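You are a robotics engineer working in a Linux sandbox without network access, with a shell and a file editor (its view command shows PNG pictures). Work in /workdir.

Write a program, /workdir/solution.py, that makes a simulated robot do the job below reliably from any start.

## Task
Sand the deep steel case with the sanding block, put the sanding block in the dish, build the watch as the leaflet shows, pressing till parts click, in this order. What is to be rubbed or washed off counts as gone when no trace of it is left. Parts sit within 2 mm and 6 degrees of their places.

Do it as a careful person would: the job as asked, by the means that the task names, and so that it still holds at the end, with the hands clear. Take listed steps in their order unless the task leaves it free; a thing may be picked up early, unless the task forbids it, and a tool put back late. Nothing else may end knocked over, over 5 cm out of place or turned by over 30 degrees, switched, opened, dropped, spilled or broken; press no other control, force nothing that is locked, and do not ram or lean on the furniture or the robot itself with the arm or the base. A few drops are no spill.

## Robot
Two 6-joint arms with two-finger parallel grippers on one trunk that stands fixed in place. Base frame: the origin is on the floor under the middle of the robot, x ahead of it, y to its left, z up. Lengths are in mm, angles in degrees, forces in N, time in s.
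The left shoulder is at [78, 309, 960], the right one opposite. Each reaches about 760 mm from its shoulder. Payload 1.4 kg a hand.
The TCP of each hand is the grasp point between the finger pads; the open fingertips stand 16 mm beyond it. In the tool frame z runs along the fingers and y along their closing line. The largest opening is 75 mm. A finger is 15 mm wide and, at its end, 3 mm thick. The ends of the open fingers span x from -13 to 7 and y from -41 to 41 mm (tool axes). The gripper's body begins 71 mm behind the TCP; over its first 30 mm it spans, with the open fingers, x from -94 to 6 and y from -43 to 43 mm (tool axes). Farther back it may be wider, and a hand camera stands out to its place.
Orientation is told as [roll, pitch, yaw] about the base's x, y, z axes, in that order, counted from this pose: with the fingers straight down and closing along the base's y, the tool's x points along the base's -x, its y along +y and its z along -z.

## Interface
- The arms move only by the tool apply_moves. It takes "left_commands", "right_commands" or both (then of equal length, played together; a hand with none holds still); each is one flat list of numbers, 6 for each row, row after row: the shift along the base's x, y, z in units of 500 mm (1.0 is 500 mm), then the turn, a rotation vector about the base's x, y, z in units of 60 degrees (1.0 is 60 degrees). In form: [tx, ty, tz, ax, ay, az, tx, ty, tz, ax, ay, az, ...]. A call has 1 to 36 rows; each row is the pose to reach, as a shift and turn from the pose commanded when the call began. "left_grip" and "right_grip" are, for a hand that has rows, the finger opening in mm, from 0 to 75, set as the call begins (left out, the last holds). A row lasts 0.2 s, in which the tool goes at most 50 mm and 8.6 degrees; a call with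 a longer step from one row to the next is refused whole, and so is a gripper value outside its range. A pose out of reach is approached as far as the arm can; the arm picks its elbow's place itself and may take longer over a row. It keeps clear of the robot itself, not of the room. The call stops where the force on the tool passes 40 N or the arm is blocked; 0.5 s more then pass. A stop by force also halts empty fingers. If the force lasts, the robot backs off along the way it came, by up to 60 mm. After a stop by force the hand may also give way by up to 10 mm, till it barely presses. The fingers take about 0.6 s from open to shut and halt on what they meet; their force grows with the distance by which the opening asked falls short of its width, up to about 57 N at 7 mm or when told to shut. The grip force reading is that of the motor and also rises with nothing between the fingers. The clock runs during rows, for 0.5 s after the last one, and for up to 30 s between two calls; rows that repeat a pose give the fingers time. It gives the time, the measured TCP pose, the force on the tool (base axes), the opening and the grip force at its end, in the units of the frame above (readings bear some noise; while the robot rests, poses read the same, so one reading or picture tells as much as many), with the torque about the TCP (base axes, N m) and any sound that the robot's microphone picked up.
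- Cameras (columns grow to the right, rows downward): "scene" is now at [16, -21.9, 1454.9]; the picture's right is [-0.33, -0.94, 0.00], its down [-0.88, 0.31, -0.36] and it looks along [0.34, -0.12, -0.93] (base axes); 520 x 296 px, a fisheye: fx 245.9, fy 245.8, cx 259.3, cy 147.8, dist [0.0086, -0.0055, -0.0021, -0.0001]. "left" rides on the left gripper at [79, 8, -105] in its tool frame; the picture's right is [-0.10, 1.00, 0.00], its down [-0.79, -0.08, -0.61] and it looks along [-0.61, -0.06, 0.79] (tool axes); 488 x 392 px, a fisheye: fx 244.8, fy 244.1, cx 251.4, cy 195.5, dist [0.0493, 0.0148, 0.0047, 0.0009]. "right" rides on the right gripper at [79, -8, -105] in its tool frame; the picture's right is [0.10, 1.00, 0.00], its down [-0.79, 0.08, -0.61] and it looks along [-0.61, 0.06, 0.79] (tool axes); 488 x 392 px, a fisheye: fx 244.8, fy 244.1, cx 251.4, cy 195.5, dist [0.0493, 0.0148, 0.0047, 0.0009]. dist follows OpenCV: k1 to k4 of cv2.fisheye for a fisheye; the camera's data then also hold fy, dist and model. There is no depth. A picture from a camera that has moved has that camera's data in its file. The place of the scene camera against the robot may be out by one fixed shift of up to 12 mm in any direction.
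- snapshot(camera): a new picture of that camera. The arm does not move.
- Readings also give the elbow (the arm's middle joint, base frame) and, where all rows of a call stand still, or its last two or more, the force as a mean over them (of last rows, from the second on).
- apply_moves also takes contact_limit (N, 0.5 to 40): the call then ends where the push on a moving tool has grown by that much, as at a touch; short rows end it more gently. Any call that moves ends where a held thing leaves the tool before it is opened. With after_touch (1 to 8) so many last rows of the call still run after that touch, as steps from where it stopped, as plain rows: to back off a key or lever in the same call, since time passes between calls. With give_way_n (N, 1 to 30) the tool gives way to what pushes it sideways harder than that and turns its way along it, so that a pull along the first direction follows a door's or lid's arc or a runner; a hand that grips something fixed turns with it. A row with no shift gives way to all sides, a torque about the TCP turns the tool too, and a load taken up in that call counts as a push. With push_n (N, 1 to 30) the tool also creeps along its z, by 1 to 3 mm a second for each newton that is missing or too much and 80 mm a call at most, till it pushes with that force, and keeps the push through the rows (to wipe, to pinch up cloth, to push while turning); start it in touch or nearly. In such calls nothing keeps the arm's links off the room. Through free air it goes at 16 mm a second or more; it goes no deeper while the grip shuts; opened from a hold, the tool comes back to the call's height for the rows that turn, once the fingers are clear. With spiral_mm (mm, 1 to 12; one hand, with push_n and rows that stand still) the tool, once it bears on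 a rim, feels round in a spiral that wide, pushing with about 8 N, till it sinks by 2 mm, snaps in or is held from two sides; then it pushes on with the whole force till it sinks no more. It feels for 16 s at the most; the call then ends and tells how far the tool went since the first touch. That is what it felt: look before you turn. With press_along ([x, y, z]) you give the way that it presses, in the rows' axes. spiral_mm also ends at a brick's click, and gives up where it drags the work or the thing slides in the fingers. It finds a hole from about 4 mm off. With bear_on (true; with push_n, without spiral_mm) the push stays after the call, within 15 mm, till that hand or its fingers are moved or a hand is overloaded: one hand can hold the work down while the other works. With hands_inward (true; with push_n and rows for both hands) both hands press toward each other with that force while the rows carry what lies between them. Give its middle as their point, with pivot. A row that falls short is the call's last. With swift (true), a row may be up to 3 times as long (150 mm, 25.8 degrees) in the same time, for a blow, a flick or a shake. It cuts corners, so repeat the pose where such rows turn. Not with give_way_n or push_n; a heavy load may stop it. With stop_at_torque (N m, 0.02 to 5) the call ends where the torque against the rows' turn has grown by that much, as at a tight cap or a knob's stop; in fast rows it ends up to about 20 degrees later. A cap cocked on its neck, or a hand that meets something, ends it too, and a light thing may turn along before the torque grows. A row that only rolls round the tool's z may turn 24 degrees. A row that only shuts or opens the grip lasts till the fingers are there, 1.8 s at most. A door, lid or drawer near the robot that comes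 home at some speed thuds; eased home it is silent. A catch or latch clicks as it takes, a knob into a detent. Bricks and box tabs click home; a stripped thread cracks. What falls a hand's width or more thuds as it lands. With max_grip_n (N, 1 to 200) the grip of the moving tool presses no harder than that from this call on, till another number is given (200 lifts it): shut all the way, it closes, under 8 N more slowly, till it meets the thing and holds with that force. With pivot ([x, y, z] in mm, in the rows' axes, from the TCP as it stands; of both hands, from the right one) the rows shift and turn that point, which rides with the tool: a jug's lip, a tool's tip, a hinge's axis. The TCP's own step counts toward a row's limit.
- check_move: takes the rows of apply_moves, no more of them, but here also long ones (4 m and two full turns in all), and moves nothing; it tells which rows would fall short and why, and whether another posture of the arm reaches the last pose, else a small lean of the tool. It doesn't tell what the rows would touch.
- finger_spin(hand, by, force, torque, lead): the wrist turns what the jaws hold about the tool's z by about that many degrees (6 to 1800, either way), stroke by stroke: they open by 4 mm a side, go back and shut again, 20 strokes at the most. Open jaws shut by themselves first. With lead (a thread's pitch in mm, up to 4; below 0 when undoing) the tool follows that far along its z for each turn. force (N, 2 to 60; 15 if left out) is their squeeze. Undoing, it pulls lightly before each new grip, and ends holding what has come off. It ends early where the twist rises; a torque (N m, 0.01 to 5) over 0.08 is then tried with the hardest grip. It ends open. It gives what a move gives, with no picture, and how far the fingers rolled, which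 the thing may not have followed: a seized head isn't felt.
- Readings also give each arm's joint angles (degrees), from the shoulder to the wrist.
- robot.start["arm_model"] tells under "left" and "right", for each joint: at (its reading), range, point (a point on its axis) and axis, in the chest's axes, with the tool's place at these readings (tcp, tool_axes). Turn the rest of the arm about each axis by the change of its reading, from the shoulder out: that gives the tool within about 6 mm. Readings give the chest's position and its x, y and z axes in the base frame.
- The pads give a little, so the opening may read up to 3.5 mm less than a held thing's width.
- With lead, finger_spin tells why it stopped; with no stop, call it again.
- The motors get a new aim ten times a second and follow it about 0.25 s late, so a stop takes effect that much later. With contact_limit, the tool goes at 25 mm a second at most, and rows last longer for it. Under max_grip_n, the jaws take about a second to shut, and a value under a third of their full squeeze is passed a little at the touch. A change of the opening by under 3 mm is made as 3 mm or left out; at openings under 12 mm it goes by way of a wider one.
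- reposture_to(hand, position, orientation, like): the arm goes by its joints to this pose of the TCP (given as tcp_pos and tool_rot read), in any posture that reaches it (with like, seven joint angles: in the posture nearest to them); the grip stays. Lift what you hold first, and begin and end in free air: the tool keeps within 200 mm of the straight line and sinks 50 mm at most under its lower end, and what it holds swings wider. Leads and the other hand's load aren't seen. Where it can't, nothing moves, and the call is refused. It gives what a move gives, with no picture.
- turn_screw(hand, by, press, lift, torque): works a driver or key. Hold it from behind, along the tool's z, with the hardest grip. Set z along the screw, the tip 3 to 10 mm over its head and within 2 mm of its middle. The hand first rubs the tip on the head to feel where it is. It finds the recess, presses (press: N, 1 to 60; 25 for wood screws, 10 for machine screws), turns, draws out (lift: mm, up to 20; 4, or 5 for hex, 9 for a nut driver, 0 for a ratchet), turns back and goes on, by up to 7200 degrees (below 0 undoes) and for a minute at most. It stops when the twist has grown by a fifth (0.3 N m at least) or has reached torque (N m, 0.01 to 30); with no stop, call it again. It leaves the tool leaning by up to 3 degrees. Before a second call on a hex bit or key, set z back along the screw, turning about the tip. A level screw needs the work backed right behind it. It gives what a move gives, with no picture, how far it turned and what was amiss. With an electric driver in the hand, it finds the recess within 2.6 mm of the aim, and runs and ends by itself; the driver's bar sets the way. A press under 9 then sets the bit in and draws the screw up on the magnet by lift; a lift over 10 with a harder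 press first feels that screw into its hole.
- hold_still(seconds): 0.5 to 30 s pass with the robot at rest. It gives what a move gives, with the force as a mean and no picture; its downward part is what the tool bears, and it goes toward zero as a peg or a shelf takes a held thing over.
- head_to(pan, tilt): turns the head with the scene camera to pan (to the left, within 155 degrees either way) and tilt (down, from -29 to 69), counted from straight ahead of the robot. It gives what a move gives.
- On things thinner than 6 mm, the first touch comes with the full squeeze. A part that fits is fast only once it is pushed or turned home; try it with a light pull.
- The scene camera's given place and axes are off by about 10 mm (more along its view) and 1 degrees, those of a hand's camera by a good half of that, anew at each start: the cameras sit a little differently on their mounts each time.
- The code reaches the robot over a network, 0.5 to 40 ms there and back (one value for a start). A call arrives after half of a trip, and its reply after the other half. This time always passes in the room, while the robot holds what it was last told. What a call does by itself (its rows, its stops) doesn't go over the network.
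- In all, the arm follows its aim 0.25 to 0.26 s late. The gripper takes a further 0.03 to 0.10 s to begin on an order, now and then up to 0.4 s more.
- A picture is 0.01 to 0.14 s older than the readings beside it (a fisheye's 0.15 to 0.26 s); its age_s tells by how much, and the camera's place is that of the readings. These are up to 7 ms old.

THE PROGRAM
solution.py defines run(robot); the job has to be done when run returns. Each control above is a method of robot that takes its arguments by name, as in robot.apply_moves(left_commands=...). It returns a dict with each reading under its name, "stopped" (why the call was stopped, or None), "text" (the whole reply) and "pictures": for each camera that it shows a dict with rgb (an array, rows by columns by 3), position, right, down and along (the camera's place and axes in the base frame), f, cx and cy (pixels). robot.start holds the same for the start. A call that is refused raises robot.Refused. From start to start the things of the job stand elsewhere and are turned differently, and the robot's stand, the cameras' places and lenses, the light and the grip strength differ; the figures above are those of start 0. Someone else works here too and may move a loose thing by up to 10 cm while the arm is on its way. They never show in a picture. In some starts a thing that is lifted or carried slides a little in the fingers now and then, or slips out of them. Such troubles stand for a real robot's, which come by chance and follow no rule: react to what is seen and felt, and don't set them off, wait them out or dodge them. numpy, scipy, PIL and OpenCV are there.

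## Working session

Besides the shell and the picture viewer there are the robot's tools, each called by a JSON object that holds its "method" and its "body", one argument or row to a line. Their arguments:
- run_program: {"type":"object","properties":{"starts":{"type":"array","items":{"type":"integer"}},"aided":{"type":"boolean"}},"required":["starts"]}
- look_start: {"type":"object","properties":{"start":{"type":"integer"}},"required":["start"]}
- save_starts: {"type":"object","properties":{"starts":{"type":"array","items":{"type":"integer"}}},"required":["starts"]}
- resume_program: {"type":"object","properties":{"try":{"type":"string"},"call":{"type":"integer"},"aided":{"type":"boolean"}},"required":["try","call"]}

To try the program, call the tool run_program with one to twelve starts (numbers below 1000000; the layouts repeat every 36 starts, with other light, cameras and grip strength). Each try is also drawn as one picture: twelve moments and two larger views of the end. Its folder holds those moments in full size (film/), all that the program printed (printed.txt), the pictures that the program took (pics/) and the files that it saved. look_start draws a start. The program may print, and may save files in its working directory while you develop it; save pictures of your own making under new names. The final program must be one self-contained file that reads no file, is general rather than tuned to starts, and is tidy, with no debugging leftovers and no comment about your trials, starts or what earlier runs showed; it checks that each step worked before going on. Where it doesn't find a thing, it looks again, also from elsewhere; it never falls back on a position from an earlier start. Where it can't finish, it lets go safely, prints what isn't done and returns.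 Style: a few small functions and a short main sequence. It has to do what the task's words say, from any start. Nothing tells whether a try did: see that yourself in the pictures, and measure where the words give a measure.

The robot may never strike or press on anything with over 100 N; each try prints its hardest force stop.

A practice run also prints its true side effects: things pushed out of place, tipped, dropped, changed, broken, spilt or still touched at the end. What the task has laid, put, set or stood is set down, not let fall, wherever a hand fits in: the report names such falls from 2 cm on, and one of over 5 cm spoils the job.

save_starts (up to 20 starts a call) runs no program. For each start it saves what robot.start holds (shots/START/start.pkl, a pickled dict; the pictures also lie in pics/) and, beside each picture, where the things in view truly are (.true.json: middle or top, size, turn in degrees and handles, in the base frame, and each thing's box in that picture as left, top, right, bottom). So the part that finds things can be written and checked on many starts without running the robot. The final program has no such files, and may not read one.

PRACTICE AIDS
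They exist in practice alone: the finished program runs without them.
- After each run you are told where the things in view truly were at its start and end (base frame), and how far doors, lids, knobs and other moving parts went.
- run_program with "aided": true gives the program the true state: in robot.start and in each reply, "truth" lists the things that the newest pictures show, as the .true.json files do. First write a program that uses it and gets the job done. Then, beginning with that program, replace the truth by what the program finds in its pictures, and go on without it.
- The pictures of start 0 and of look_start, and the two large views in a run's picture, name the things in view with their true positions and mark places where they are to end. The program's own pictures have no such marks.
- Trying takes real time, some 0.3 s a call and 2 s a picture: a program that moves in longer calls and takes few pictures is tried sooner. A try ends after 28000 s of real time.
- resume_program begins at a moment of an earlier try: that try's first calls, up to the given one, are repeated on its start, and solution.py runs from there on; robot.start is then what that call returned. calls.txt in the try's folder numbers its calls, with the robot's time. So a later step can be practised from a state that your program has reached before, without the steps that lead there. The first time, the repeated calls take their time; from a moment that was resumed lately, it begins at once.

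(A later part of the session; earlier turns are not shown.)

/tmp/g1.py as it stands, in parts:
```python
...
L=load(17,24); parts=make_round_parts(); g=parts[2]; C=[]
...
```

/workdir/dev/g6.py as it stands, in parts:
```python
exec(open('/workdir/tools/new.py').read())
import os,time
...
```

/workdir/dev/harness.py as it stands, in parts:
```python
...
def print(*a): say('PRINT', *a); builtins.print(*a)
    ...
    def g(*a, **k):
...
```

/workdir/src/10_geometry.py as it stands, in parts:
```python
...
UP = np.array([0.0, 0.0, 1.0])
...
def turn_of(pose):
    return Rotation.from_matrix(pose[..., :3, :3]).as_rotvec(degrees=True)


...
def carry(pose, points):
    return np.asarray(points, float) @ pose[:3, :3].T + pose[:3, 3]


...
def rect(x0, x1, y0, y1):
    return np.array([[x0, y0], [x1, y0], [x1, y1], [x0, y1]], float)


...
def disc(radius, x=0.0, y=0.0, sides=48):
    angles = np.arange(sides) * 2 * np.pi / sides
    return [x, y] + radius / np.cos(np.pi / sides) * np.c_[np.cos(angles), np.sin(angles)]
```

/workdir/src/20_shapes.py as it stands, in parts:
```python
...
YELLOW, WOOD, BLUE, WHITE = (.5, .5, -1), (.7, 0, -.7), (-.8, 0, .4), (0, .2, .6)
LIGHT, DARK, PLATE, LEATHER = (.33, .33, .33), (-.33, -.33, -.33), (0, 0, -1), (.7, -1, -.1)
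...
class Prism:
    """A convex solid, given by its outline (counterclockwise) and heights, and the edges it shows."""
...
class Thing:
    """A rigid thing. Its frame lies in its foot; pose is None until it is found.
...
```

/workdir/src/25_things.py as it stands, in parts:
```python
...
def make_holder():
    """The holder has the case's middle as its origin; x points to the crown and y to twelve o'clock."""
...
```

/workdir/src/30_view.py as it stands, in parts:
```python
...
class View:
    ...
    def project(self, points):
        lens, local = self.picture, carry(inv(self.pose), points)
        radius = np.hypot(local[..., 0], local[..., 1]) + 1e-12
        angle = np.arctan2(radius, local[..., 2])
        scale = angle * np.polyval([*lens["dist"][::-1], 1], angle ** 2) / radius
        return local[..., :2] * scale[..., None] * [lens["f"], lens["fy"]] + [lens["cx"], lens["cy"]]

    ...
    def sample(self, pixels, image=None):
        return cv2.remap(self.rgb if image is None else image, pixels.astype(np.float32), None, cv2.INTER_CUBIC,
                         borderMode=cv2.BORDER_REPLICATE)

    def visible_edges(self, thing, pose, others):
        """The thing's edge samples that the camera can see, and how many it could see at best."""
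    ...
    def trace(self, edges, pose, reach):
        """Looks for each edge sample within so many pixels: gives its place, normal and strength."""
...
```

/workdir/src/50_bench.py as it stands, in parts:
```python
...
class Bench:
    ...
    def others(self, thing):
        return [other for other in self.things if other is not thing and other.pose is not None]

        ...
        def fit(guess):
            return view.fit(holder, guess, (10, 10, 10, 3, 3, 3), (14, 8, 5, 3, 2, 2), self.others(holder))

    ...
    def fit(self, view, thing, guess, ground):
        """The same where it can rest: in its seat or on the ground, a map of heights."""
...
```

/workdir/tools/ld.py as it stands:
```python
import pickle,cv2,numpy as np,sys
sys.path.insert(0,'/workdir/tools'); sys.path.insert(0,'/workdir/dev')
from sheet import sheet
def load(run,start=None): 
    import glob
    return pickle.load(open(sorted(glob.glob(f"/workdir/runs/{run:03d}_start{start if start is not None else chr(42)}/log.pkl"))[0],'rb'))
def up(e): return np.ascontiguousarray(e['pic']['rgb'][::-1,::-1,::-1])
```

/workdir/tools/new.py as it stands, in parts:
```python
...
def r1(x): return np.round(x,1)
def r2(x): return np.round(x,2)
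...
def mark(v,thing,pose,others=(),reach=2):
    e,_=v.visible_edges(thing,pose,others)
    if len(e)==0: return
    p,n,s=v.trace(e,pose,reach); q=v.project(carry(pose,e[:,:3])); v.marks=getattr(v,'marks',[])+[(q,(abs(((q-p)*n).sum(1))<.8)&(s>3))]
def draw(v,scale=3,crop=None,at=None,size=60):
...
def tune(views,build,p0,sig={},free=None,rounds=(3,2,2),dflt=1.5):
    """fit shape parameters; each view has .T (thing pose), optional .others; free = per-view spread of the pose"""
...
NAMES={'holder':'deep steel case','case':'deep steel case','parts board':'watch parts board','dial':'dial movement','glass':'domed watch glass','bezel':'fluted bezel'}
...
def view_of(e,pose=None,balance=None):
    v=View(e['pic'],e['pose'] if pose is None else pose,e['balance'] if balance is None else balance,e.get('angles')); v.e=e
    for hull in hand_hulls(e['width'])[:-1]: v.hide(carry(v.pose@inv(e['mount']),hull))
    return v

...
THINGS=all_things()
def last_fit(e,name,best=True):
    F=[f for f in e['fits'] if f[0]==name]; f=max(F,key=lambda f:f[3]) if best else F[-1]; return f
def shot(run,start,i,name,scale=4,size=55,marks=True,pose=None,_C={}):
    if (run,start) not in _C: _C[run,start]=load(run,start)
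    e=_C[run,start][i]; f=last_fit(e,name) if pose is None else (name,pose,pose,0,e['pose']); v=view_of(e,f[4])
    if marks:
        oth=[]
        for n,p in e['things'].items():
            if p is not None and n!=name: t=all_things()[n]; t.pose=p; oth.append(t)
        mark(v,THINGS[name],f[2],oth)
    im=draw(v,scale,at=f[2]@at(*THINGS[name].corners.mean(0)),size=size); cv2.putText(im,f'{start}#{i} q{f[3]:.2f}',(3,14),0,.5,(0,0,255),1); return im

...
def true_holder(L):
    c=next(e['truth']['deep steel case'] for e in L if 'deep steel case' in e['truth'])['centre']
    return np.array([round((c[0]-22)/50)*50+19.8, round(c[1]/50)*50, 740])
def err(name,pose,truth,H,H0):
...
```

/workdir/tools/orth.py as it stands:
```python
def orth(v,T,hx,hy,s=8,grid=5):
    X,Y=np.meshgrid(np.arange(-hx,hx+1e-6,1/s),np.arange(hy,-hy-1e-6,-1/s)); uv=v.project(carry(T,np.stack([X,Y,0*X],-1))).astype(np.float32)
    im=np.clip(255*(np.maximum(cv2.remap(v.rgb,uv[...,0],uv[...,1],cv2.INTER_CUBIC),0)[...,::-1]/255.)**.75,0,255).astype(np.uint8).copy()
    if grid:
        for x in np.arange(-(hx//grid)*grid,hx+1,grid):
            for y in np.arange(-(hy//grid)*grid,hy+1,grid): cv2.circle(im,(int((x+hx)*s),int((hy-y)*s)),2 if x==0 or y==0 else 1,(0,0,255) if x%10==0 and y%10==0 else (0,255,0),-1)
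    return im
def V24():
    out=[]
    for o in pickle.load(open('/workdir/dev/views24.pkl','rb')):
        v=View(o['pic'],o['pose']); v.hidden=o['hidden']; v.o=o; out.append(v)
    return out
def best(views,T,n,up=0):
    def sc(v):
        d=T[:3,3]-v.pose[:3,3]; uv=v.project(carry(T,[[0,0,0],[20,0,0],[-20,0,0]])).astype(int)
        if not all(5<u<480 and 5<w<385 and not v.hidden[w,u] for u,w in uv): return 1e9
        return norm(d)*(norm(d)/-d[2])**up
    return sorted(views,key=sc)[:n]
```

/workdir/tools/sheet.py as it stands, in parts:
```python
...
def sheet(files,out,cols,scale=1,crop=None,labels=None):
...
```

View /workdir/v/b.png

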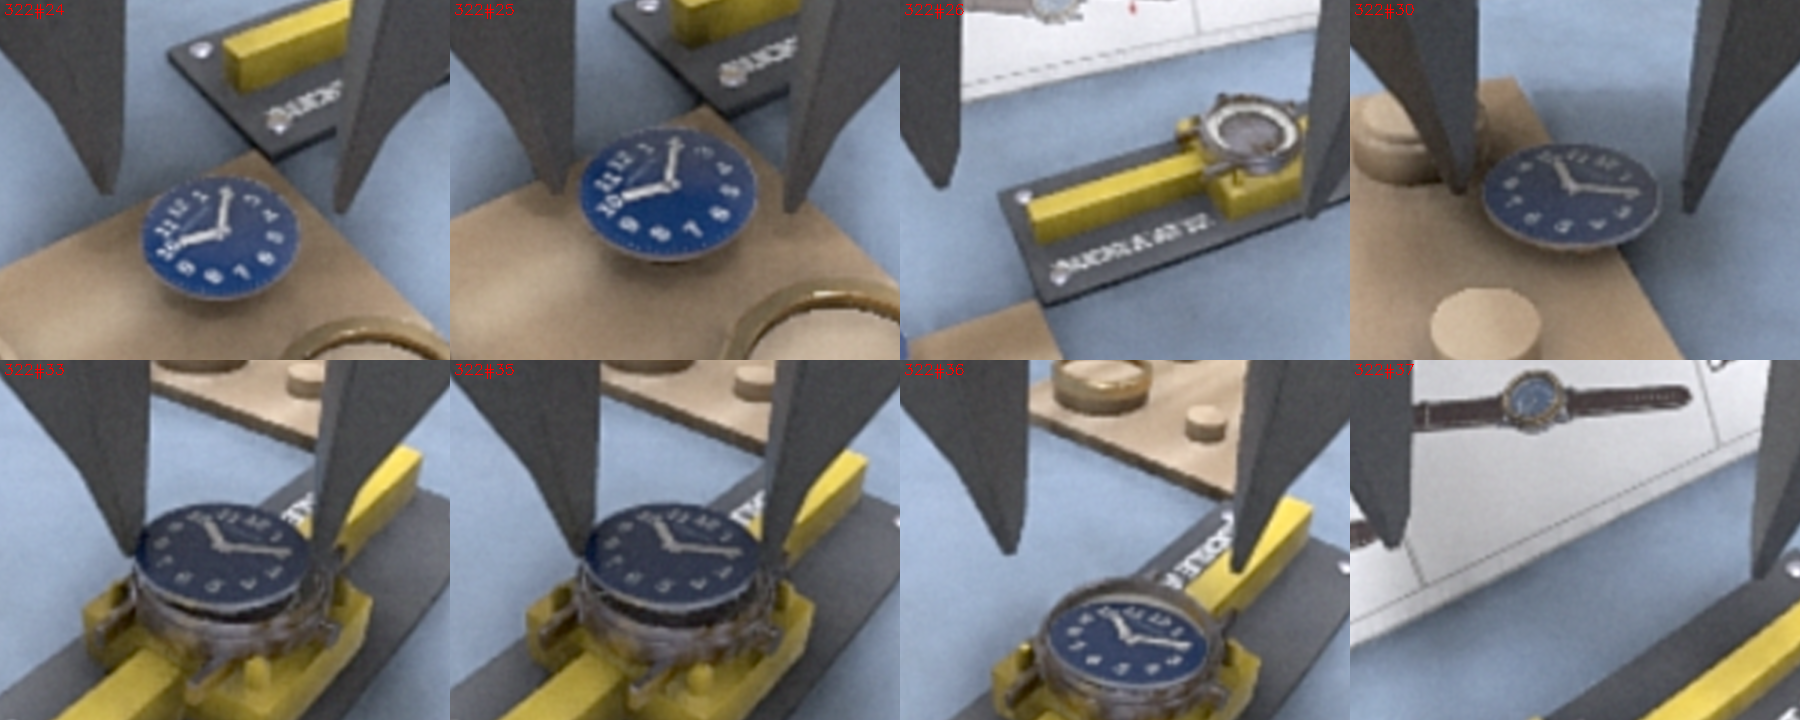

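View /workdir/v/a.png

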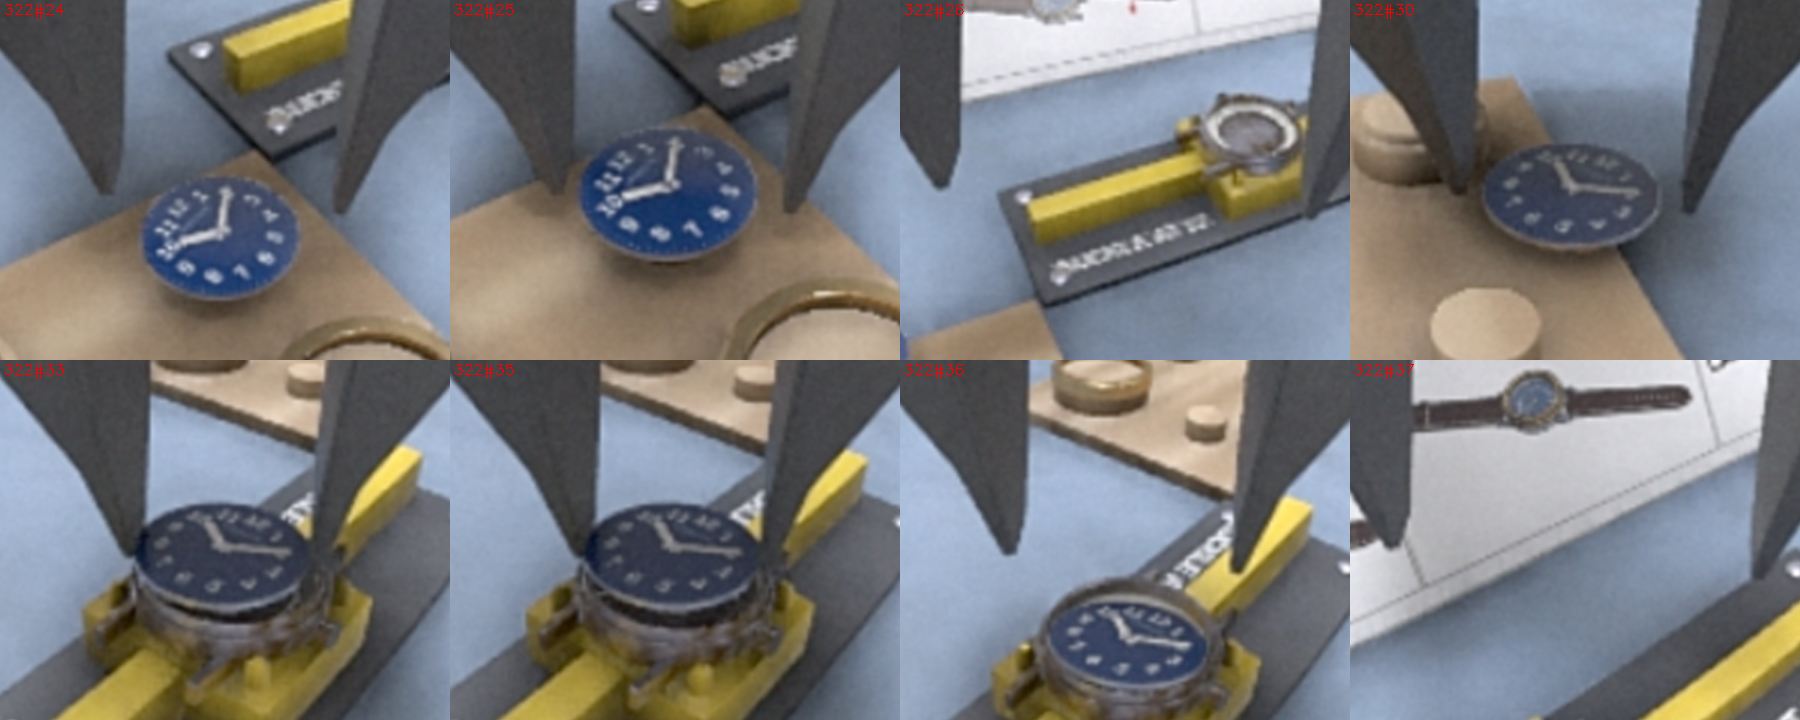

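```bash
cd /workdir && sed -i "s/if p is not None and n!=name: t=all_things/if p is not None and n not in (name,'shelf'): t=all_things/" tools/new.py && cat > dev/h1.py <<'E'
exec(open('/workdir/tools/new.py').read())
run,st=int(sys.argv[1]),int(sys.argv[2]); L=load(run,st); ims=[]
for i in map(int,sys.argv[3:]):
    e=L[i]; f=last_fit(e,'holder'); v=view_of(e,f[4]); oth=[]
    for n,p in e['things'].items():
        if p is not None and n not in ('holder','shelf'): t=THINGS[n]; t.pose=p; oth.append(t)
    mark(v,THINGS['holder'],f[2],oth); im=draw(v,1.9); cv2.putText(im,f'{st}#{i} q{f[3]:.2f}',(3,14),0,.5,(0,0,255),1); ims.append(im)
    print(i,[(r2(f[3]),r1((inv(e['things']['holder'])@f[2])[:3,3]),r1(turn_of(f[2]))) for f in e['fits'] if f[0]=='holder'],[(r2(f[3]),r1((inv(f[1])@f[2])[:3,3])) for f in e['fits'] if f[0]=='case'])
sheet(ims,'/workdir/v/a.png',2,1)
E
python3 dev/h1.py 42 322 32 33 34 35
```

```text
32 [(np.float64(0.7), array([-0.3,  0.3, -0.4]), array([ 0.5, -1. , -0.1])), (np.float64(0.74), array([ 2.2, -7.8,  3. ]), array([ 0.3, -2. ,  0.1])), (np.float64(0.66), array([2.1, 9.9, 2.9]), array([ 0.1, -2. ,  0.2]))] [(np.float64(0.46), array([ 0.,  0., -0.]))]
33 [(np.float64(0.73), array([1.5, 2. , 1.6]), array([ 0.2, -1.5,  0.1])), (np.float64(0.73), array([ 1.6, -3.9,  1.6]), array([ 0.2, -1.5,  0.1])), (np.float64(0.66), array([ 1.5, 16.1,  1.6]), array([ 0.1, -1.5,  0.1]))] [(np.float64(0.58), array([0. , 0.7, 0. ]))]
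34 [(np.float64(0.67), array([-1.7,  2.6, -2.8]), array([ 0.3, -0. , -0.3])), (np.float64(0.69), array([ 1.1, -6.1,  0.8]), array([ 0.2, -1. , -0.1])), (np.float64(0.66), array([ 1. , 15.2,  0.7]), array([ 0.1, -1. , -0.1]))] [(np.float64(0.47), array([ 0.1, -0.1, -0. ]))]
35 [(np.float64(0.73), array([0.5, 1.8, 0.9]), array([ 0.1, -0.8,  0. ])), (np.float64(0.73), array([ 0.5, -3.6,  0.9]), array([ 0.1, -0.9,  0. ])), (np.float64(0.68), array([ 0.5, 15.3,  1. ]), array([ 0.1, -0.8,  0. ]))] [(np.float64(0.6), array([0.2, 0.5, 0. ]))]
```

View /workdir/v/a.png

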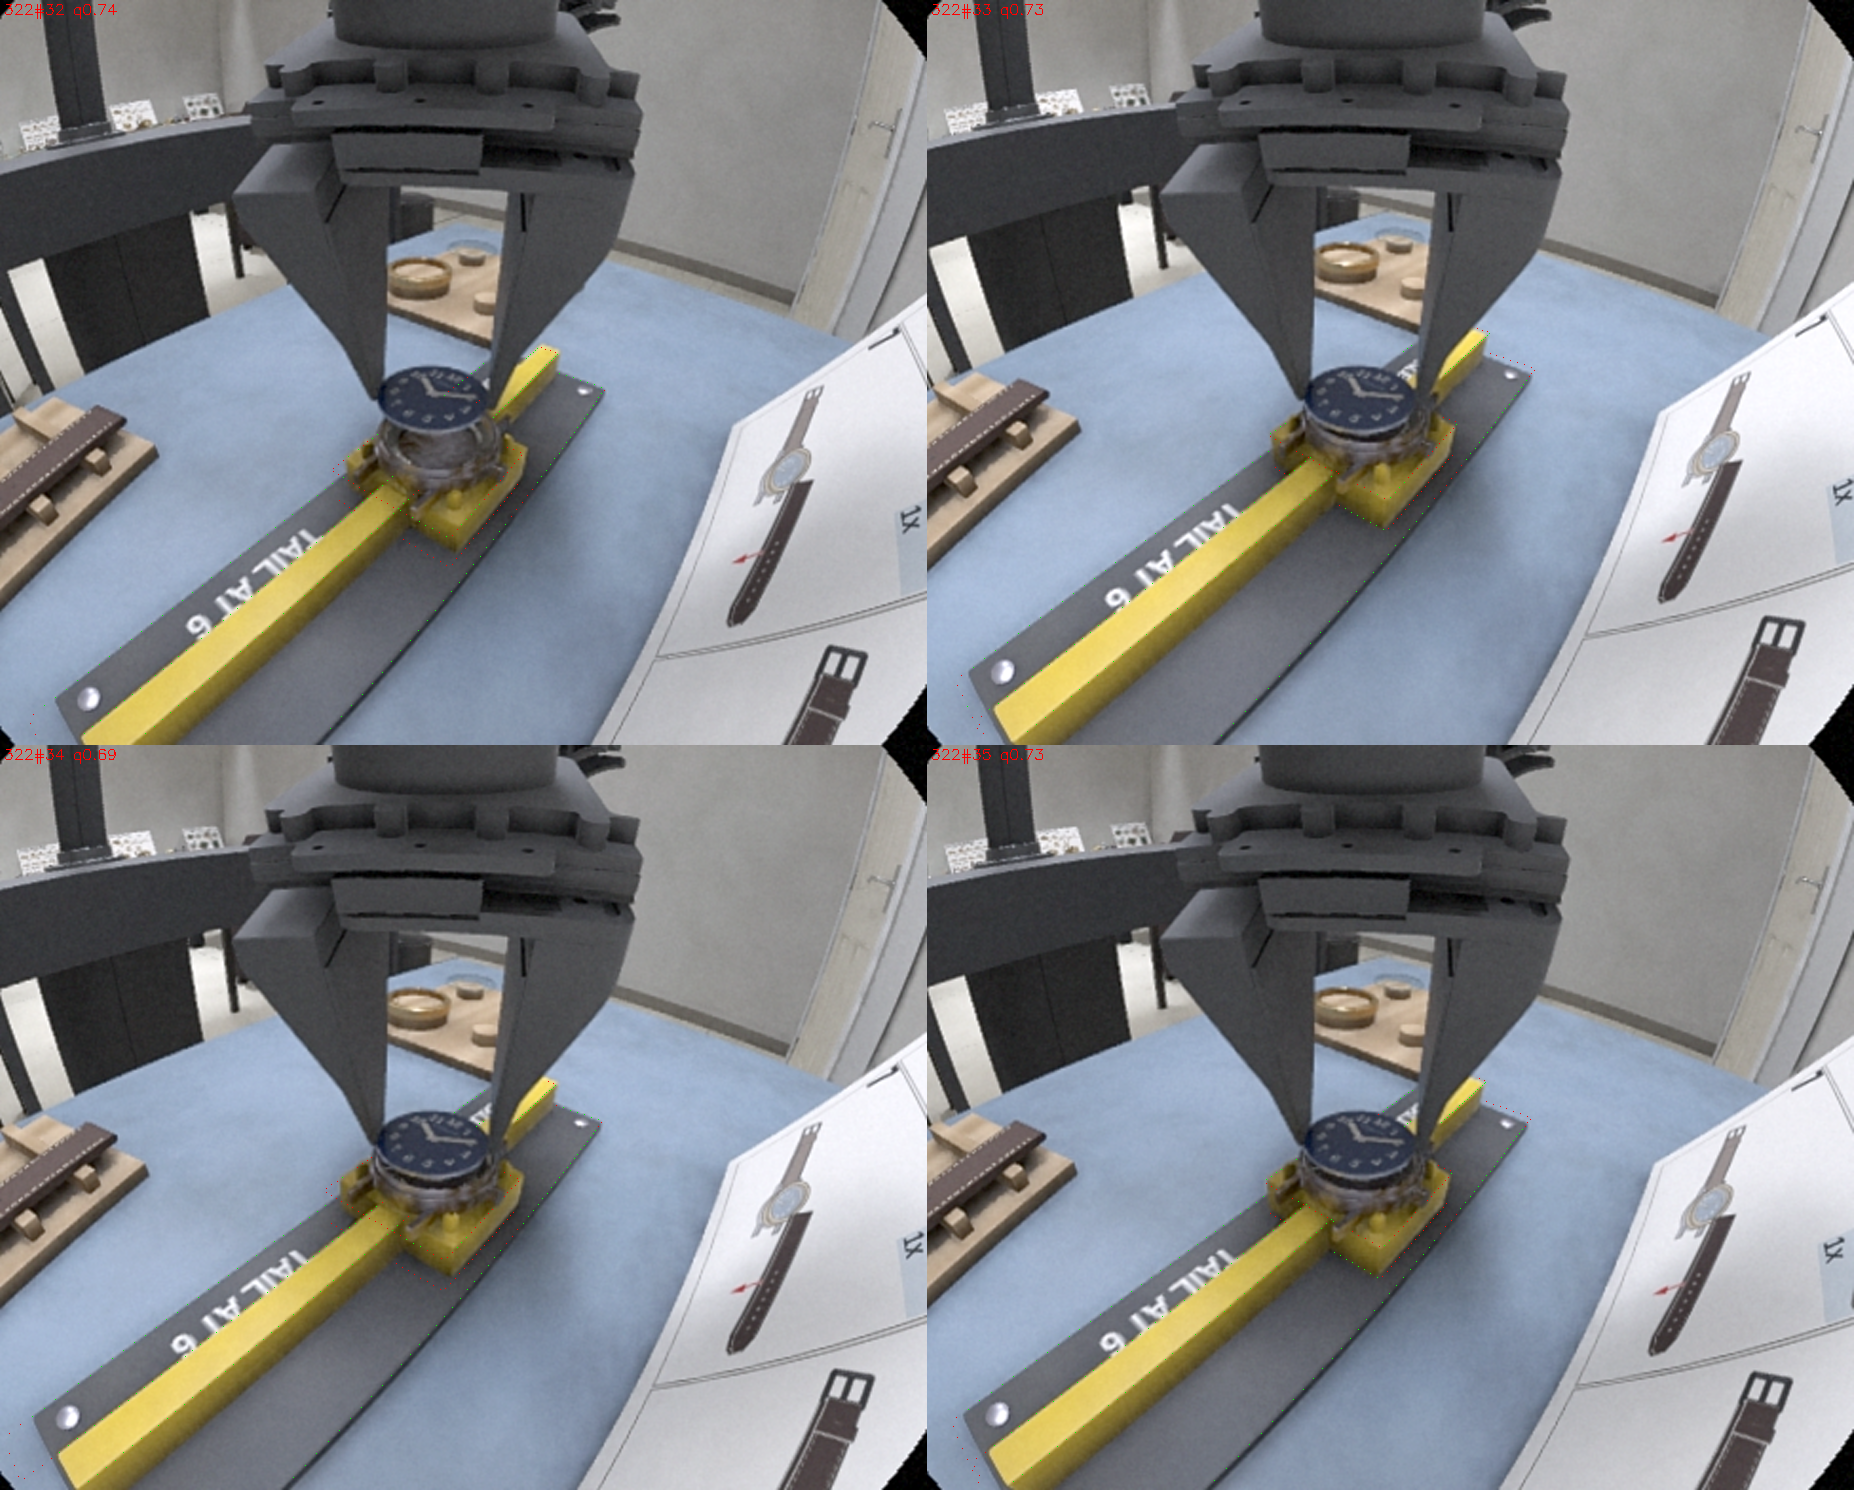

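```bash
cd /workdir && cat > dev/h2.py <<'E'
exec(open('/workdir/tools/new.py').read())
run,st=int(sys.argv[1]),int(sys.argv[2]); L=load(run,st); ims=[]
for a in sys.argv[3:]:
    i,k=map(int,a.split(':'))
    e=L[i]; f=[f for f in e['fits'] if f[0]=='holder'][k]; v=view_of(e,f[4]); oth=[]
    for n,p in e['things'].items():
        if p is not None and n not in ('holder','shelf'): t=THINGS[n]; t.pose=p; oth.append(t)
    mark(v,THINGS['holder'],f[2],oth); im=draw(v,3.6,crop=(0,150,340,392)); cv2.putText(im,f'{st}#{i} q{f[3]:.2f}',(3,14),0,.5,(0,0,255),1); ims.append(im)
sheet(ims,'/workdir/v/a.png',1,1)
E
python3 dev/h2.py 42 322 32:0
```

```text
(no output)
```

View /workdir/v/a.png

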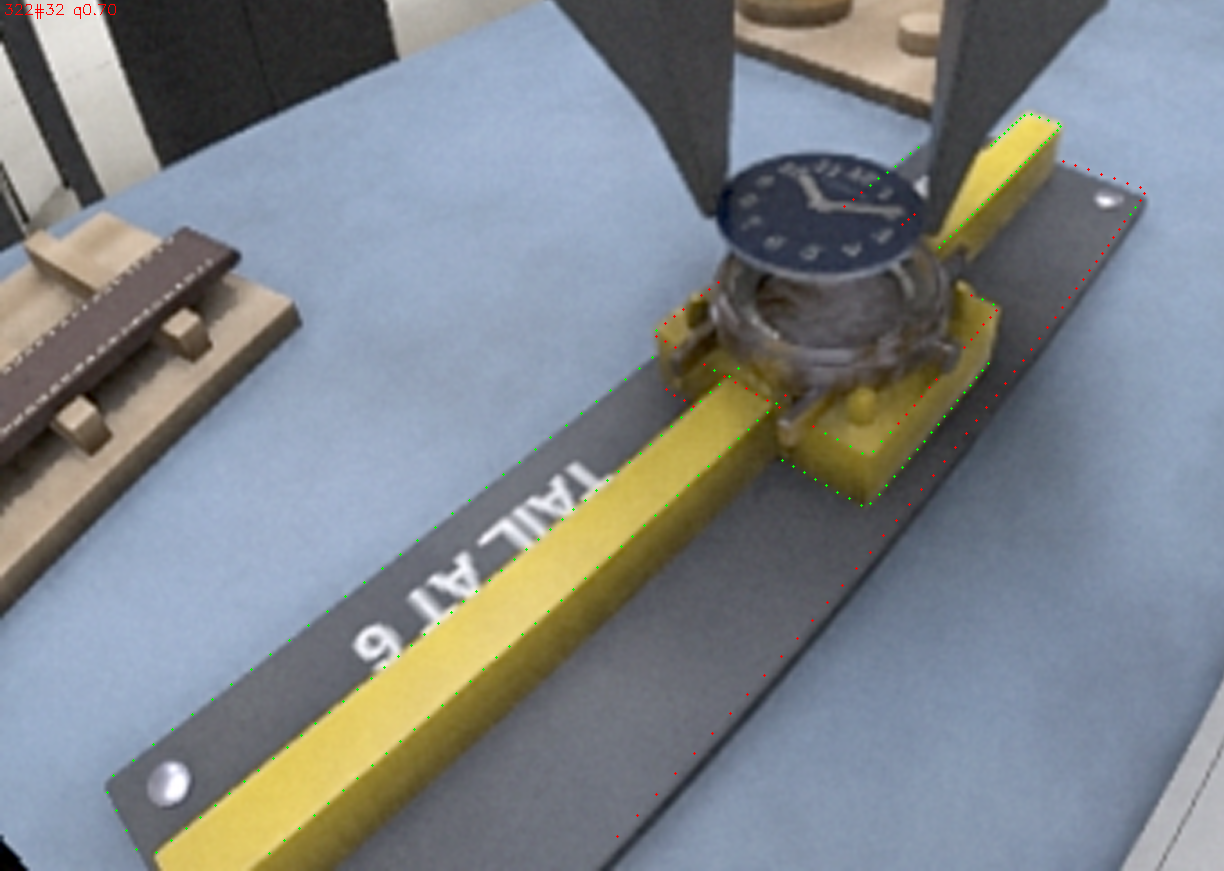

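```bash
cd /workdir && cat > dev/h3.py <<'E'
# collect diverse holder views
exec(open('/workdir/tools/new.py').read())
import os,random
rows=[]
for d in sorted(glob.glob('/workdir/runs/0[34]*_*')):
    run=int(d.split('/')[-1][:3])
    if run<31 or not os.path.exists(d+'/log.pkl'): continue
    try: L=pickle.load(open(d+'/log.pkl','rb'))
    except Exception: continue
    for i,e in enumerate(L):
        F=[f for f in e['fits'] if f[0]=='holder']; H=e['things'].get('holder')
        if not F or H is None or F[0][3]<.6 or i<8: continue
        c=(inv(H)@F[0][4])[:3,3]
        if norm(c[:2])<190: rows.append((d,i,*c,F[0][3],max(f[3] for f in F)))
pickle.dump(rows,open('/workdir/dev/hrows.pkl','wb'))
A=np.array([r[2:] for r in rows]); print(len(A))
for x0 in range(-180,120,30):
    print(x0,' '.join(f'{m.sum():4d}:{A[m,3].mean() if m.any() else 0:.2f}' for y0 in range(-180,180,45) for m in [(A[:,0]>=x0)&(A[:,0]<x0+30)&(A[:,1]>=y0)&(A[:,1]<y0+45)]))
E
python3 dev/h3.py
```

```text
2474
-180    0:0.00   11:0.90    4:0.83    6:0.86   19:0.89    5:0.89    0:0.00    0:0.00
-150    0:0.00    1:0.89   10:0.93   27:0.87   26:0.85   14:0.85    3:0.88    0:0.00
-120    5:0.91    1:0.89  108:0.88  602:0.86  173:0.87   73:0.89   15:0.92    3:0.94
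-90    0:0.00   19:0.88  107:0.91   90:0.94   38:0.93  100:0.90   21:0.91    9:0.91
-60    0:0.00  321:0.79   70:0.83    5:0.84   13:0.81   86:0.82   85:0.72    0:0.00
-30    1:0.62    6:0.89   34:0.88    1:0.63    5:0.78    8:0.90   22:0.83    0:0.00
0    8:0.67    8:0.88  106:0.85   14:0.77    1:0.62   96:0.87   11:0.80    6:0.82
30    0:0.00    2:0.62    9:0.77    0:0.00    0:0.00   14:0.76    2:0.67    0:0.00
60    0:0.00    5:0.72    2:0.71   15:0.74    0:0.00    0:0.00    8:0.76    0:0.00
90    0:0.00    0:0.00    6:0.70    4:0.71    0:0.00    0:0.00    0:0.00    0:0.00
```

```bash
cd /workdir && cat > dev/h4.py <<'E'
exec(open('/workdir/tools/new.py').read())
import random,copy; random.seed(1)
rows=pickle.load(open('/workdir/dev/hrows.pkl','rb')); B={}
for r in rows: B.setdefault((r[2]//30,r[3]//45),[]).append(r)
pick=[r for k,v in B.items() for r in random.sample(v,min(len(v),4))]; out=[]
for d in sorted({r[0] for r in pick}):
    L=pickle.load(open(d+'/log.pkl','rb'))
    for r in pick:
        if r[0]==d: e=L[r[1]]; out.append(dict(e,src=(d[-12:],r[1]),fits=[f for f in e['fits'] if f[0]=='holder']))
pickle.dump(out,open('/workdir/dev/hviews.pkl','wb')); print(len(out))
E
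python3 dev/h4.py; cat > dev/h5.py <<'E'
exec(open('/workdir/tools/new.py').read())
import copy
E=pickle.load(open('/workdir/dev/hviews.pkl','rb')); V=[]
for e in E:
    f=e['fits'][0]; v=view_of(e,f[4]); v.T=f[2]; v.others=[]
    for n,p in e['things'].items():
        if p is not None and n not in ('holder','shelf') and norm(p[:2,3]-v.T[:2,3])<150: t=copy.copy(THINGS[n]); t.pose=p; v.others.append(t)
    V.append(v)
def build(p):
    return Thing("holder", [
        Prism(rect(p['x0'], p['x1'], p['y0'], p['y1']), 0, p['z'], PLATE, LIGHT, gap=4),
        Prism(rect(-p['bx'], p['bx'], -p['by'], p['by']), p['z'], p['bz'], YELLOW, LIGHT, YELLOW),
        Prism(rect(-p['w'], p['w'], p['r0'], p['r1']), p['z'], p['rz'], YELLOW, LIGHT),
        *(Prism(disc(2.6, x, y, 8), 21.4, 28.5) for x in (-17.5, 17.5) for y in (-16.5, 16.5))])
p0=dict(x0=-32.2,x1=31.2,y0=-144.1,y1=104.5,z=6.8,bx=24.8,by=22.7,bz=21.4,w=5.4,r0=-138.1,r1=98.2,rz=21.6)
if __name__=='__main__':
    p=tune(V,build,p0,dict(r0=.001,r1=.001,rz=.001),(5,5,5,3,3,3),(6,4,3,2,2))
    Q=np.array([[*(inv(v.fitted)@v.pose)[:3,3],np.mean(v.marks[0][1]),v.e['fits'][0][3]] for v in V if v.marks])
    for x0 in range(-180,120,30): m=(Q[:,0]>=x0)&(Q[:,0]<x0+30); print(x0,m.sum(),r2(Q[m,3:].mean(0)))
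E
time python3 dev/h5.py
```

```text
213
holder 213 med 0.13 q 0.85 x0=-31.68(0.02) x1=31.39(0.03) y0=-144.85(0.07) y1=105.00(0.05) z=5.45(0.03) bx=24.79(0.02) by=22.84(0.03) bz=21.22(0.03) w=5.40(0.01) r0=-138.10(0.00) r1=98.20(0.00) rz=21.60(0.00)
-180 16 [0.85 0.87]
-150 20 [0.89 0.86]
-120 30 [0.87 0.9 ]
-90 26 [0.89 0.92]
-60 25 [0.78 0.78]
-30 22 [0.81 0.82]
0 28 [0.77 0.8 ]
30 12 [0.8  0.73]
60 16 [0.87 0.73]
90 6 [0.87 0.71]
real	0m12.989s
user	0m12.663s
sys	0m0.506s
```

```bash
cd /workdir && cat > dev/h6.py <<'E'
__name__='x'; exec(open('/workdir/dev/h5.py').read())
def report(p,build):
    t=build(p); R={}
    for v in V:
        e,_=v.visible_edges(t,v.fitted,v.others)
        if len(e)<6: continue
        px,n,s=v.trace(e,v.fitted,2); q=v.project(carry(v.fitted,e[:,:3])); miss=((px-q)*n).sum(1)
        cam=(inv(v.fitted)@v.pose)[:3,3]
        for r,m,st in zip(e,miss,s):
            part='plate' if (abs(r[0])>30 or r[1]>102 or r[1]<-142) else 'bar' if abs(r[0])<5.6 and abs(r[1])>23.5 else 'block'
            out=np.round(np.cross(r[3:6],UP)[:2]).astype(int); kind='base' if r[14]<-.5 else 'rim' if r[14]>.5 else 'crease'
            R.setdefault((part,kind,tuple(out.tolist())),[]).append((m,st))
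    for k in sorted(R):
        a=np.array(R[k]); g=a[:,1]>3
        if len(a)>60: print(k,len(a),'strong',r2(g.mean()),'miss',r2(np.percentile(a[g,0],[15,50,85])),'str',r1(np.median(a[:,1])))
p=tune(V,build,p0,dict(r0=.001,r1=.001,rz=.001),(5,5,5,3,3,3),(6,4,3,2,2)); report(p,build)
def build2(p):
    return Thing("holder", [
        Prism(rect(p['x0'], p['x1'], p['y0'], p['y1']), p['f'], p['z'], PLATE, LIGHT, PLATE, gap=4),
        Prism(rect(-p['bx'], p['bx'], -p['by'], p['by']), p['z2'], p['bz'], YELLOW, LIGHT, YELLOW),
        Prism(rect(-p['w'], p['w'], p['r0'], p['r1']), p['z2'], p['rz'], YELLOW, LIGHT, YELLOW),
        *(Prism(disc(2.6, x, y, 8), 21.4, 28.5) for x in (-17.5, 17.5) for y in (-16.5, 16.5))])
p=tune(V,build2,dict(p,f=0,z2=6),dict(r0=.001,r1=.001,rz=.001),(5,5,5,3,3,3),(6,4,3,2,2)); report(p,build2)
E
python3 dev/h6.py
```

```text
holder 213 med 0.13 q 0.85 x0=-31.68(0.02) x1=31.39(0.03) y0=-144.85(0.07) y1=105.00(0.05) z=5.45(0.03) bx=24.79(0.02) by=22.84(0.03) bz=21.22(0.03) w=5.40(0.01) r0=-138.10(0.00) r1=98.20(0.00) rz=21.60(0.00)
('bar', 'crease', (-1, 0)) 7953 strong 0.98 miss [-0.11  0.03  0.17] str 40.0
('bar', 'crease', (1, 0)) 2647 strong 0.94 miss [-0.18 -0.04  0.15] str 41.4
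('bar', 'rim', (-1, 0)) 3154 strong 0.86 miss [-0.23 -0.02  0.14] str 37.5
('bar', 'rim', (0, -1)) 467 strong 0.97 miss [-0.22 -0.02  0.23] str 41.5
('bar', 'rim', (0, 1)) 482 strong 0.97 miss [-0.29 -0.07  0.14] str 42.6
('bar', 'rim', (1, 0)) 8417 strong 0.95 miss [-0.11  0.03  0.18] str 39.8
('block', 'base', (-1, 0)) 2185 strong 1.0 miss [-1.41 -0.91 -0.22] str 14.7
('block', 'base', (0, -1)) 1087 strong 0.92 miss [-1.18 -0.46 -0.  ] str 10.3
('block', 'base', (0, 1)) 863 strong 0.92 miss [-1.24 -0.61 -0.02] str 10.2
('block', 'base', (1, 0)) 611 strong 0.98 miss [-1.12 -0.67 -0.04] str 14.3
('block', 'crease', (-1, 0)) 2340 strong 0.89 miss [-0.16  0.24  1.2 ] str 14.5
('block', 'crease', (0, -1)) 1434 strong 0.84 miss [-0.58  0.1   0.76] str 13.3
('block', 'crease', (0, 1)) 1201 strong 0.79 miss [-0.43  0.1   0.86] str 11.7
('block', 'crease', (1, 0)) 615 strong 0.7 miss [-0.24  0.15  1.79] str 6.7
('block', 'rim', (-1, 0)) 837 strong 0.9 miss [-0.12  0.16  0.71] str 22.9
('block', 'rim', (0, -1)) 578 strong 0.69 miss [-0.27  0.07  0.64] str 15.0
('block', 'rim', (0, 1)) 771 strong 0.72 miss [-0.38  0.12  0.67] str 14.7
('block', 'rim', (1, 0)) 1142 strong 0.9 miss [-0.23  0.1   0.59] str 21.4
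('plate', 'crease', (-1, 0)) 6717 strong 0.93 miss [-0.21 -0.01  0.12] str 20.1
('plate', 'crease', (0, 1)) 215 strong 0.98 miss [-0.13  0.01  0.14] str 19.8
('plate', 'crease', (1, 0)) 1815 strong 0.84 miss [-0.23  0.03  0.21] str 12.7
('plate', 'rim', (-1, 0)) 3202 strong 0.97 miss [-0.1   0.01  0.12] str 31.1
('plate', 'rim', (0, -1)) 1353 strong 0.98 miss [-0.16 -0.    0.2 ] str 32.6
('plate', 'rim', (0, 1)) 1609 strong 0.95 miss [-0.24 -0.02  0.19] str 33.6
('plate', 'rim', (1, 0)) 6075 strong 0.97 miss [-0.18 -0.02  0.12] str 32.6
holder 213 med 0.13 q 0.89 x0=-31.73(0.02) x1=31.55(0.02) y0=-144.94(0.06) y1=105.06(0.05) z=5.39(0.03) bx=24.85(0.02) by=22.88(0.02) bz=21.33(0.03) w=5.39(0.01) r0=-138.10(0.00) r1=98.20(0.00) rz=21.60(0.00) f=0.59(0.04) z2=6.79(0.02)
('bar', 'base', (-1, 0)) 7946 strong 0.95 miss [-0.36 -0.04  0.19] str 14.8
('bar', 'base', (1, 0)) 2470 strong 0.95 miss [-0.34 -0.08  0.18] str 13.5
('bar', 'crease', (-1, 0)) 7950 strong 0.98 miss [-0.09  0.04  0.2 ] str 40.0
('bar', 'crease', (1, 0)) 2587 strong 0.95 miss [-0.15 -0.02  0.18] str 41.8
('bar', 'rim', (-1, 0)) 3148 strong 0.86 miss [-0.24 -0.03  0.14] str 37.6
('bar', 'rim', (0, -1)) 466 strong 0.97 miss [-0.17  0.02  0.22] str 41.6
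('bar', 'rim', (0, 1)) 482 strong 0.98 miss [-0.25 -0.04  0.11] str 42.6
('bar', 'rim', (1, 0)) 8471 strong 0.95 miss [-0.1   0.04  0.19] str 39.7
('block', 'base', (-1, 0)) 2249 strong 0.99 miss [-0.48 -0.12  0.19] str 14.5
('block', 'base', (0, -1)) 1095 strong 0.93 miss [-0.58 -0.09  0.21] str 10.4
('block', 'base', (0, 1)) 878 strong 0.92 miss [-0.56 -0.05  0.37] str 10.0
('block', 'base', (1, 0)) 647 strong 0.96 miss [-0.49 -0.08  0.23] str 14.1
('block', 'crease', (-1, 0)) 2339 strong 0.9 miss [-0.12  0.24  1.29] str 14.6
('block', 'crease', (0, -1)) 1445 strong 0.83 miss [-0.71  0.01  0.39] str 13.2
('block', 'crease', (0, 1)) 1201 strong 0.79 miss [-0.51  0.01  0.41] str 11.6
('block', 'crease', (1, 0)) 609 strong 0.72 miss [-0.36  0.13  1.71] str 7.7
('block', 'rim', (-1, 0)) 828 strong 0.93 miss [-0.19  0.1   0.73] str 23.1
('block', 'rim', (0, -1)) 579 strong 0.7 miss [-0.29  0.07  0.53] str 15.0
('block', 'rim', (0, 1)) 771 strong 0.72 miss [-0.35  0.09  0.55] str 14.8
('block', 'rim', (1, 0)) 1160 strong 0.9 miss [-0.27  0.06  0.51] str 21.1
('plate', 'base', (-1, 0)) 6736 strong 1.0 miss [-0.11  0.03  0.38] str 35.2
('plate', 'base', (0, 1)) 216 strong 1.0 miss [-0.05  0.14  1.38] str 38.9
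('plate', 'base', (1, 0)) 1814 strong 0.99 miss [-0.07  0.1   0.35] str 31.4
('plate', 'crease', (-1, 0)) 6711 strong 0.93 miss [-0.39 -0.05  0.12] str 20.1
('plate', 'crease', (0, 1)) 215 strong 0.98 miss [-0.39 -0.05  0.1 ] str 19.6
('plate', 'crease', (1, 0)) 1814 strong 0.84 miss [-0.71 -0.11  0.06] str 12.6
('plate', 'rim', (-1, 0)) 3189 strong 0.97 miss [-0.1   0.01  0.13] str 31.2
('plate', 'rim', (0, -1)) 1356 strong 0.98 miss [-0.14 -0.    0.17] str 32.6
('plate', 'rim', (0, 1)) 1608 strong 0.94 miss [-0.19 -0.01  0.15] str 33.7
('plate', 'rim', (1, 0)) 6046 strong 0.97 miss [-0.17 -0.02  0.12] str 32.6
```

```bash
cd /workdir && cat > dev/h7.py <<'E'
exec(open('/workdir/tools/new.py').read())
import copy,random,os; random.seed(2)
if not os.path.exists('/workdir/dev/lviews.pkl'):
    rows=pickle.load(open('/workdir/dev/hrows.pkl','rb')); out=[]
    for d in sorted({r[0] for r in rows}):
        L=pickle.load(open(d+'/log.pkl','rb')); H0=true_holder(L) if any('deep steel case' in e['truth'] for e in L) else None; seen={}
        for r in rows:
            if r[0]!=d or H0 is None: continue
            e=L[r[1]]; n=e['load']
            if n in (None,'sanding block') or NAMES.get(n,n) not in e['truth']: continue
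            F=[f for f in e['fits'] if f[0]==n]; H=e['things']['holder']
            if not F or F[-2][3]<.6 or norm(F[-2][2][:2,3]-H[:2,3])>30 or seen.get(n,0)>1: continue
            seen[n]=seen.get(n,0)+1
            out.append(dict(e,src=(d[-12:],r[1]),H0=H0,incam=inv(F[-2][4])@F[-2][2],fits=[f for f in e['fits'] if f[0]=='holder']))
    pickle.dump(out,open('/workdir/dev/lviews.pkl','wb'))
E=pickle.load(open('/workdir/dev/lviews.pkl','rb')); print(len(E))
def model(pb,bb):
    return Thing("holder", [
        Prism(rect(-31.7,31.6,-144.9,105.05), .6, 5.4, PLATE, LIGHT, pb, gap=4),
        Prism(rect(-24.85,24.85,-22.9,22.9), 6.8, 21.3, YELLOW, LIGHT, YELLOW),
        Prism(rect(-5.4,5.4,-138.1,98.2), 6.8, 21.6, YELLOW, LIGHT, bb, gap=2.5 if bb is None else 3.5),
        *(Prism(disc(2.6, x, y, 8), 21.4, 28.5) for x in (-17.5, 17.5) for y in (-16.5, 16.5))])
M=dict(old=make_holder(),new=model(None,None),pb=model(PLATE,None),both=model(PLATE,YELLOW))
for k,m in M.items():
    R=[]
    for e in E:
        v=view_of(e,e['fits'][0][4]); H=e['things']['holder']; oth=[]
        for n,p in e['things'].items():
            if n==e['load']: p=v.pose@e['incam']
            if p is not None and n not in ('holder','shelf') and norm(p[:2,3]-H[:2,3])<150: t=copy.copy(THINGS[n]); t.pose=p; oth.append(t)
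        q,pose,c=v.fit(m,H,(10,10,10,3,3,3),(14,8,5,3,2,2),oth)
        cam=H@inv(pose)@v.pose
        R.append([*err(e['load'],cam@e['incam'],e['truth'],H,e['H0'])[:3],q,*(inv(H)@cam)[:2,3],*turn_of(inv(H)@pose)])
    R=np.array(R)
    for name,s in (('front',R[:,4]<-40),('side',R[:,4]>=-40)):
        print(k,name,s.sum(),'med',r2(np.median(R[s,:4],0)),'mad',r2(1.48*np.median(abs(R[s,:3]-np.median(R[s,:3],0)),0)),'>1.5:',(norm(R[s,:2],axis=1)>1.5).sum(),'q10',r2(np.percentile(R[s,3],[2,10])),'rot',r2(np.median(R[s,6:],0)),r2(R[s,6:].std(0)))
E
time python3 dev/h7.py
```

```text
110
old front 68 med [-0.1   0.03  0.05  0.91] mad [0.55 0.49 0.75] >1.5: 4 q10 [0.78 0.85] rot [0.   0.46 0.07] [0.33 0.55 0.24]
old side 42 med [ 0.56 -0.   -1.01  0.77] mad [0.58 1.02 1.04] >1.5: 9 q10 [0.61 0.64] rot [-0.   -1.83  0.02] [0.4  0.76 0.24]
new front 69 med [-0.11 -0.04 -0.08  0.94] mad [0.57 0.45 0.55] >1.5: 3 q10 [0.8  0.88] rot [-0.12  0.53 -0.  ] [0.27 0.54 0.23]
new side 41 med [ 0.01 -0.02 -0.66  0.83] mad [0.42 0.85 0.97] >1.5: 3 q10 [0.61 0.63] rot [ 0.    0.3  -0.03] [0.39 0.6  0.22]
pb front 69 med [-0.1  -0.07 -0.12  0.95] mad [0.53 0.48 0.56] >1.5: 3 q10 [0.8  0.87] rot [-0.13  0.54 -0.01] [0.26 0.55 0.23]
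pb side 41 med [-0.13  0.   -0.72  0.81] mad [0.43 0.88 0.95] >1.5: 3 q10 [0.62 0.69] rot [-0.05  0.31  0.01] [0.41 0.58 0.21]
both front 69 med [-0.1  -0.06 -0.11  0.94] mad [0.5  0.48 0.59] >1.5: 3 q10 [0.81 0.87] rot [-0.12  0.54 -0.01] [0.26 0.54 0.22]
both side 41 med [-0.14 -0.03 -0.71  0.83] mad [0.43 0.88 0.89] >1.5: 3 q10 [0.7  0.71] rot [-0.06  0.35 -0.01] [0.42 0.6  0.22]
real	0m22.855s
user	0m21.917s
sys	0m0.872s
```

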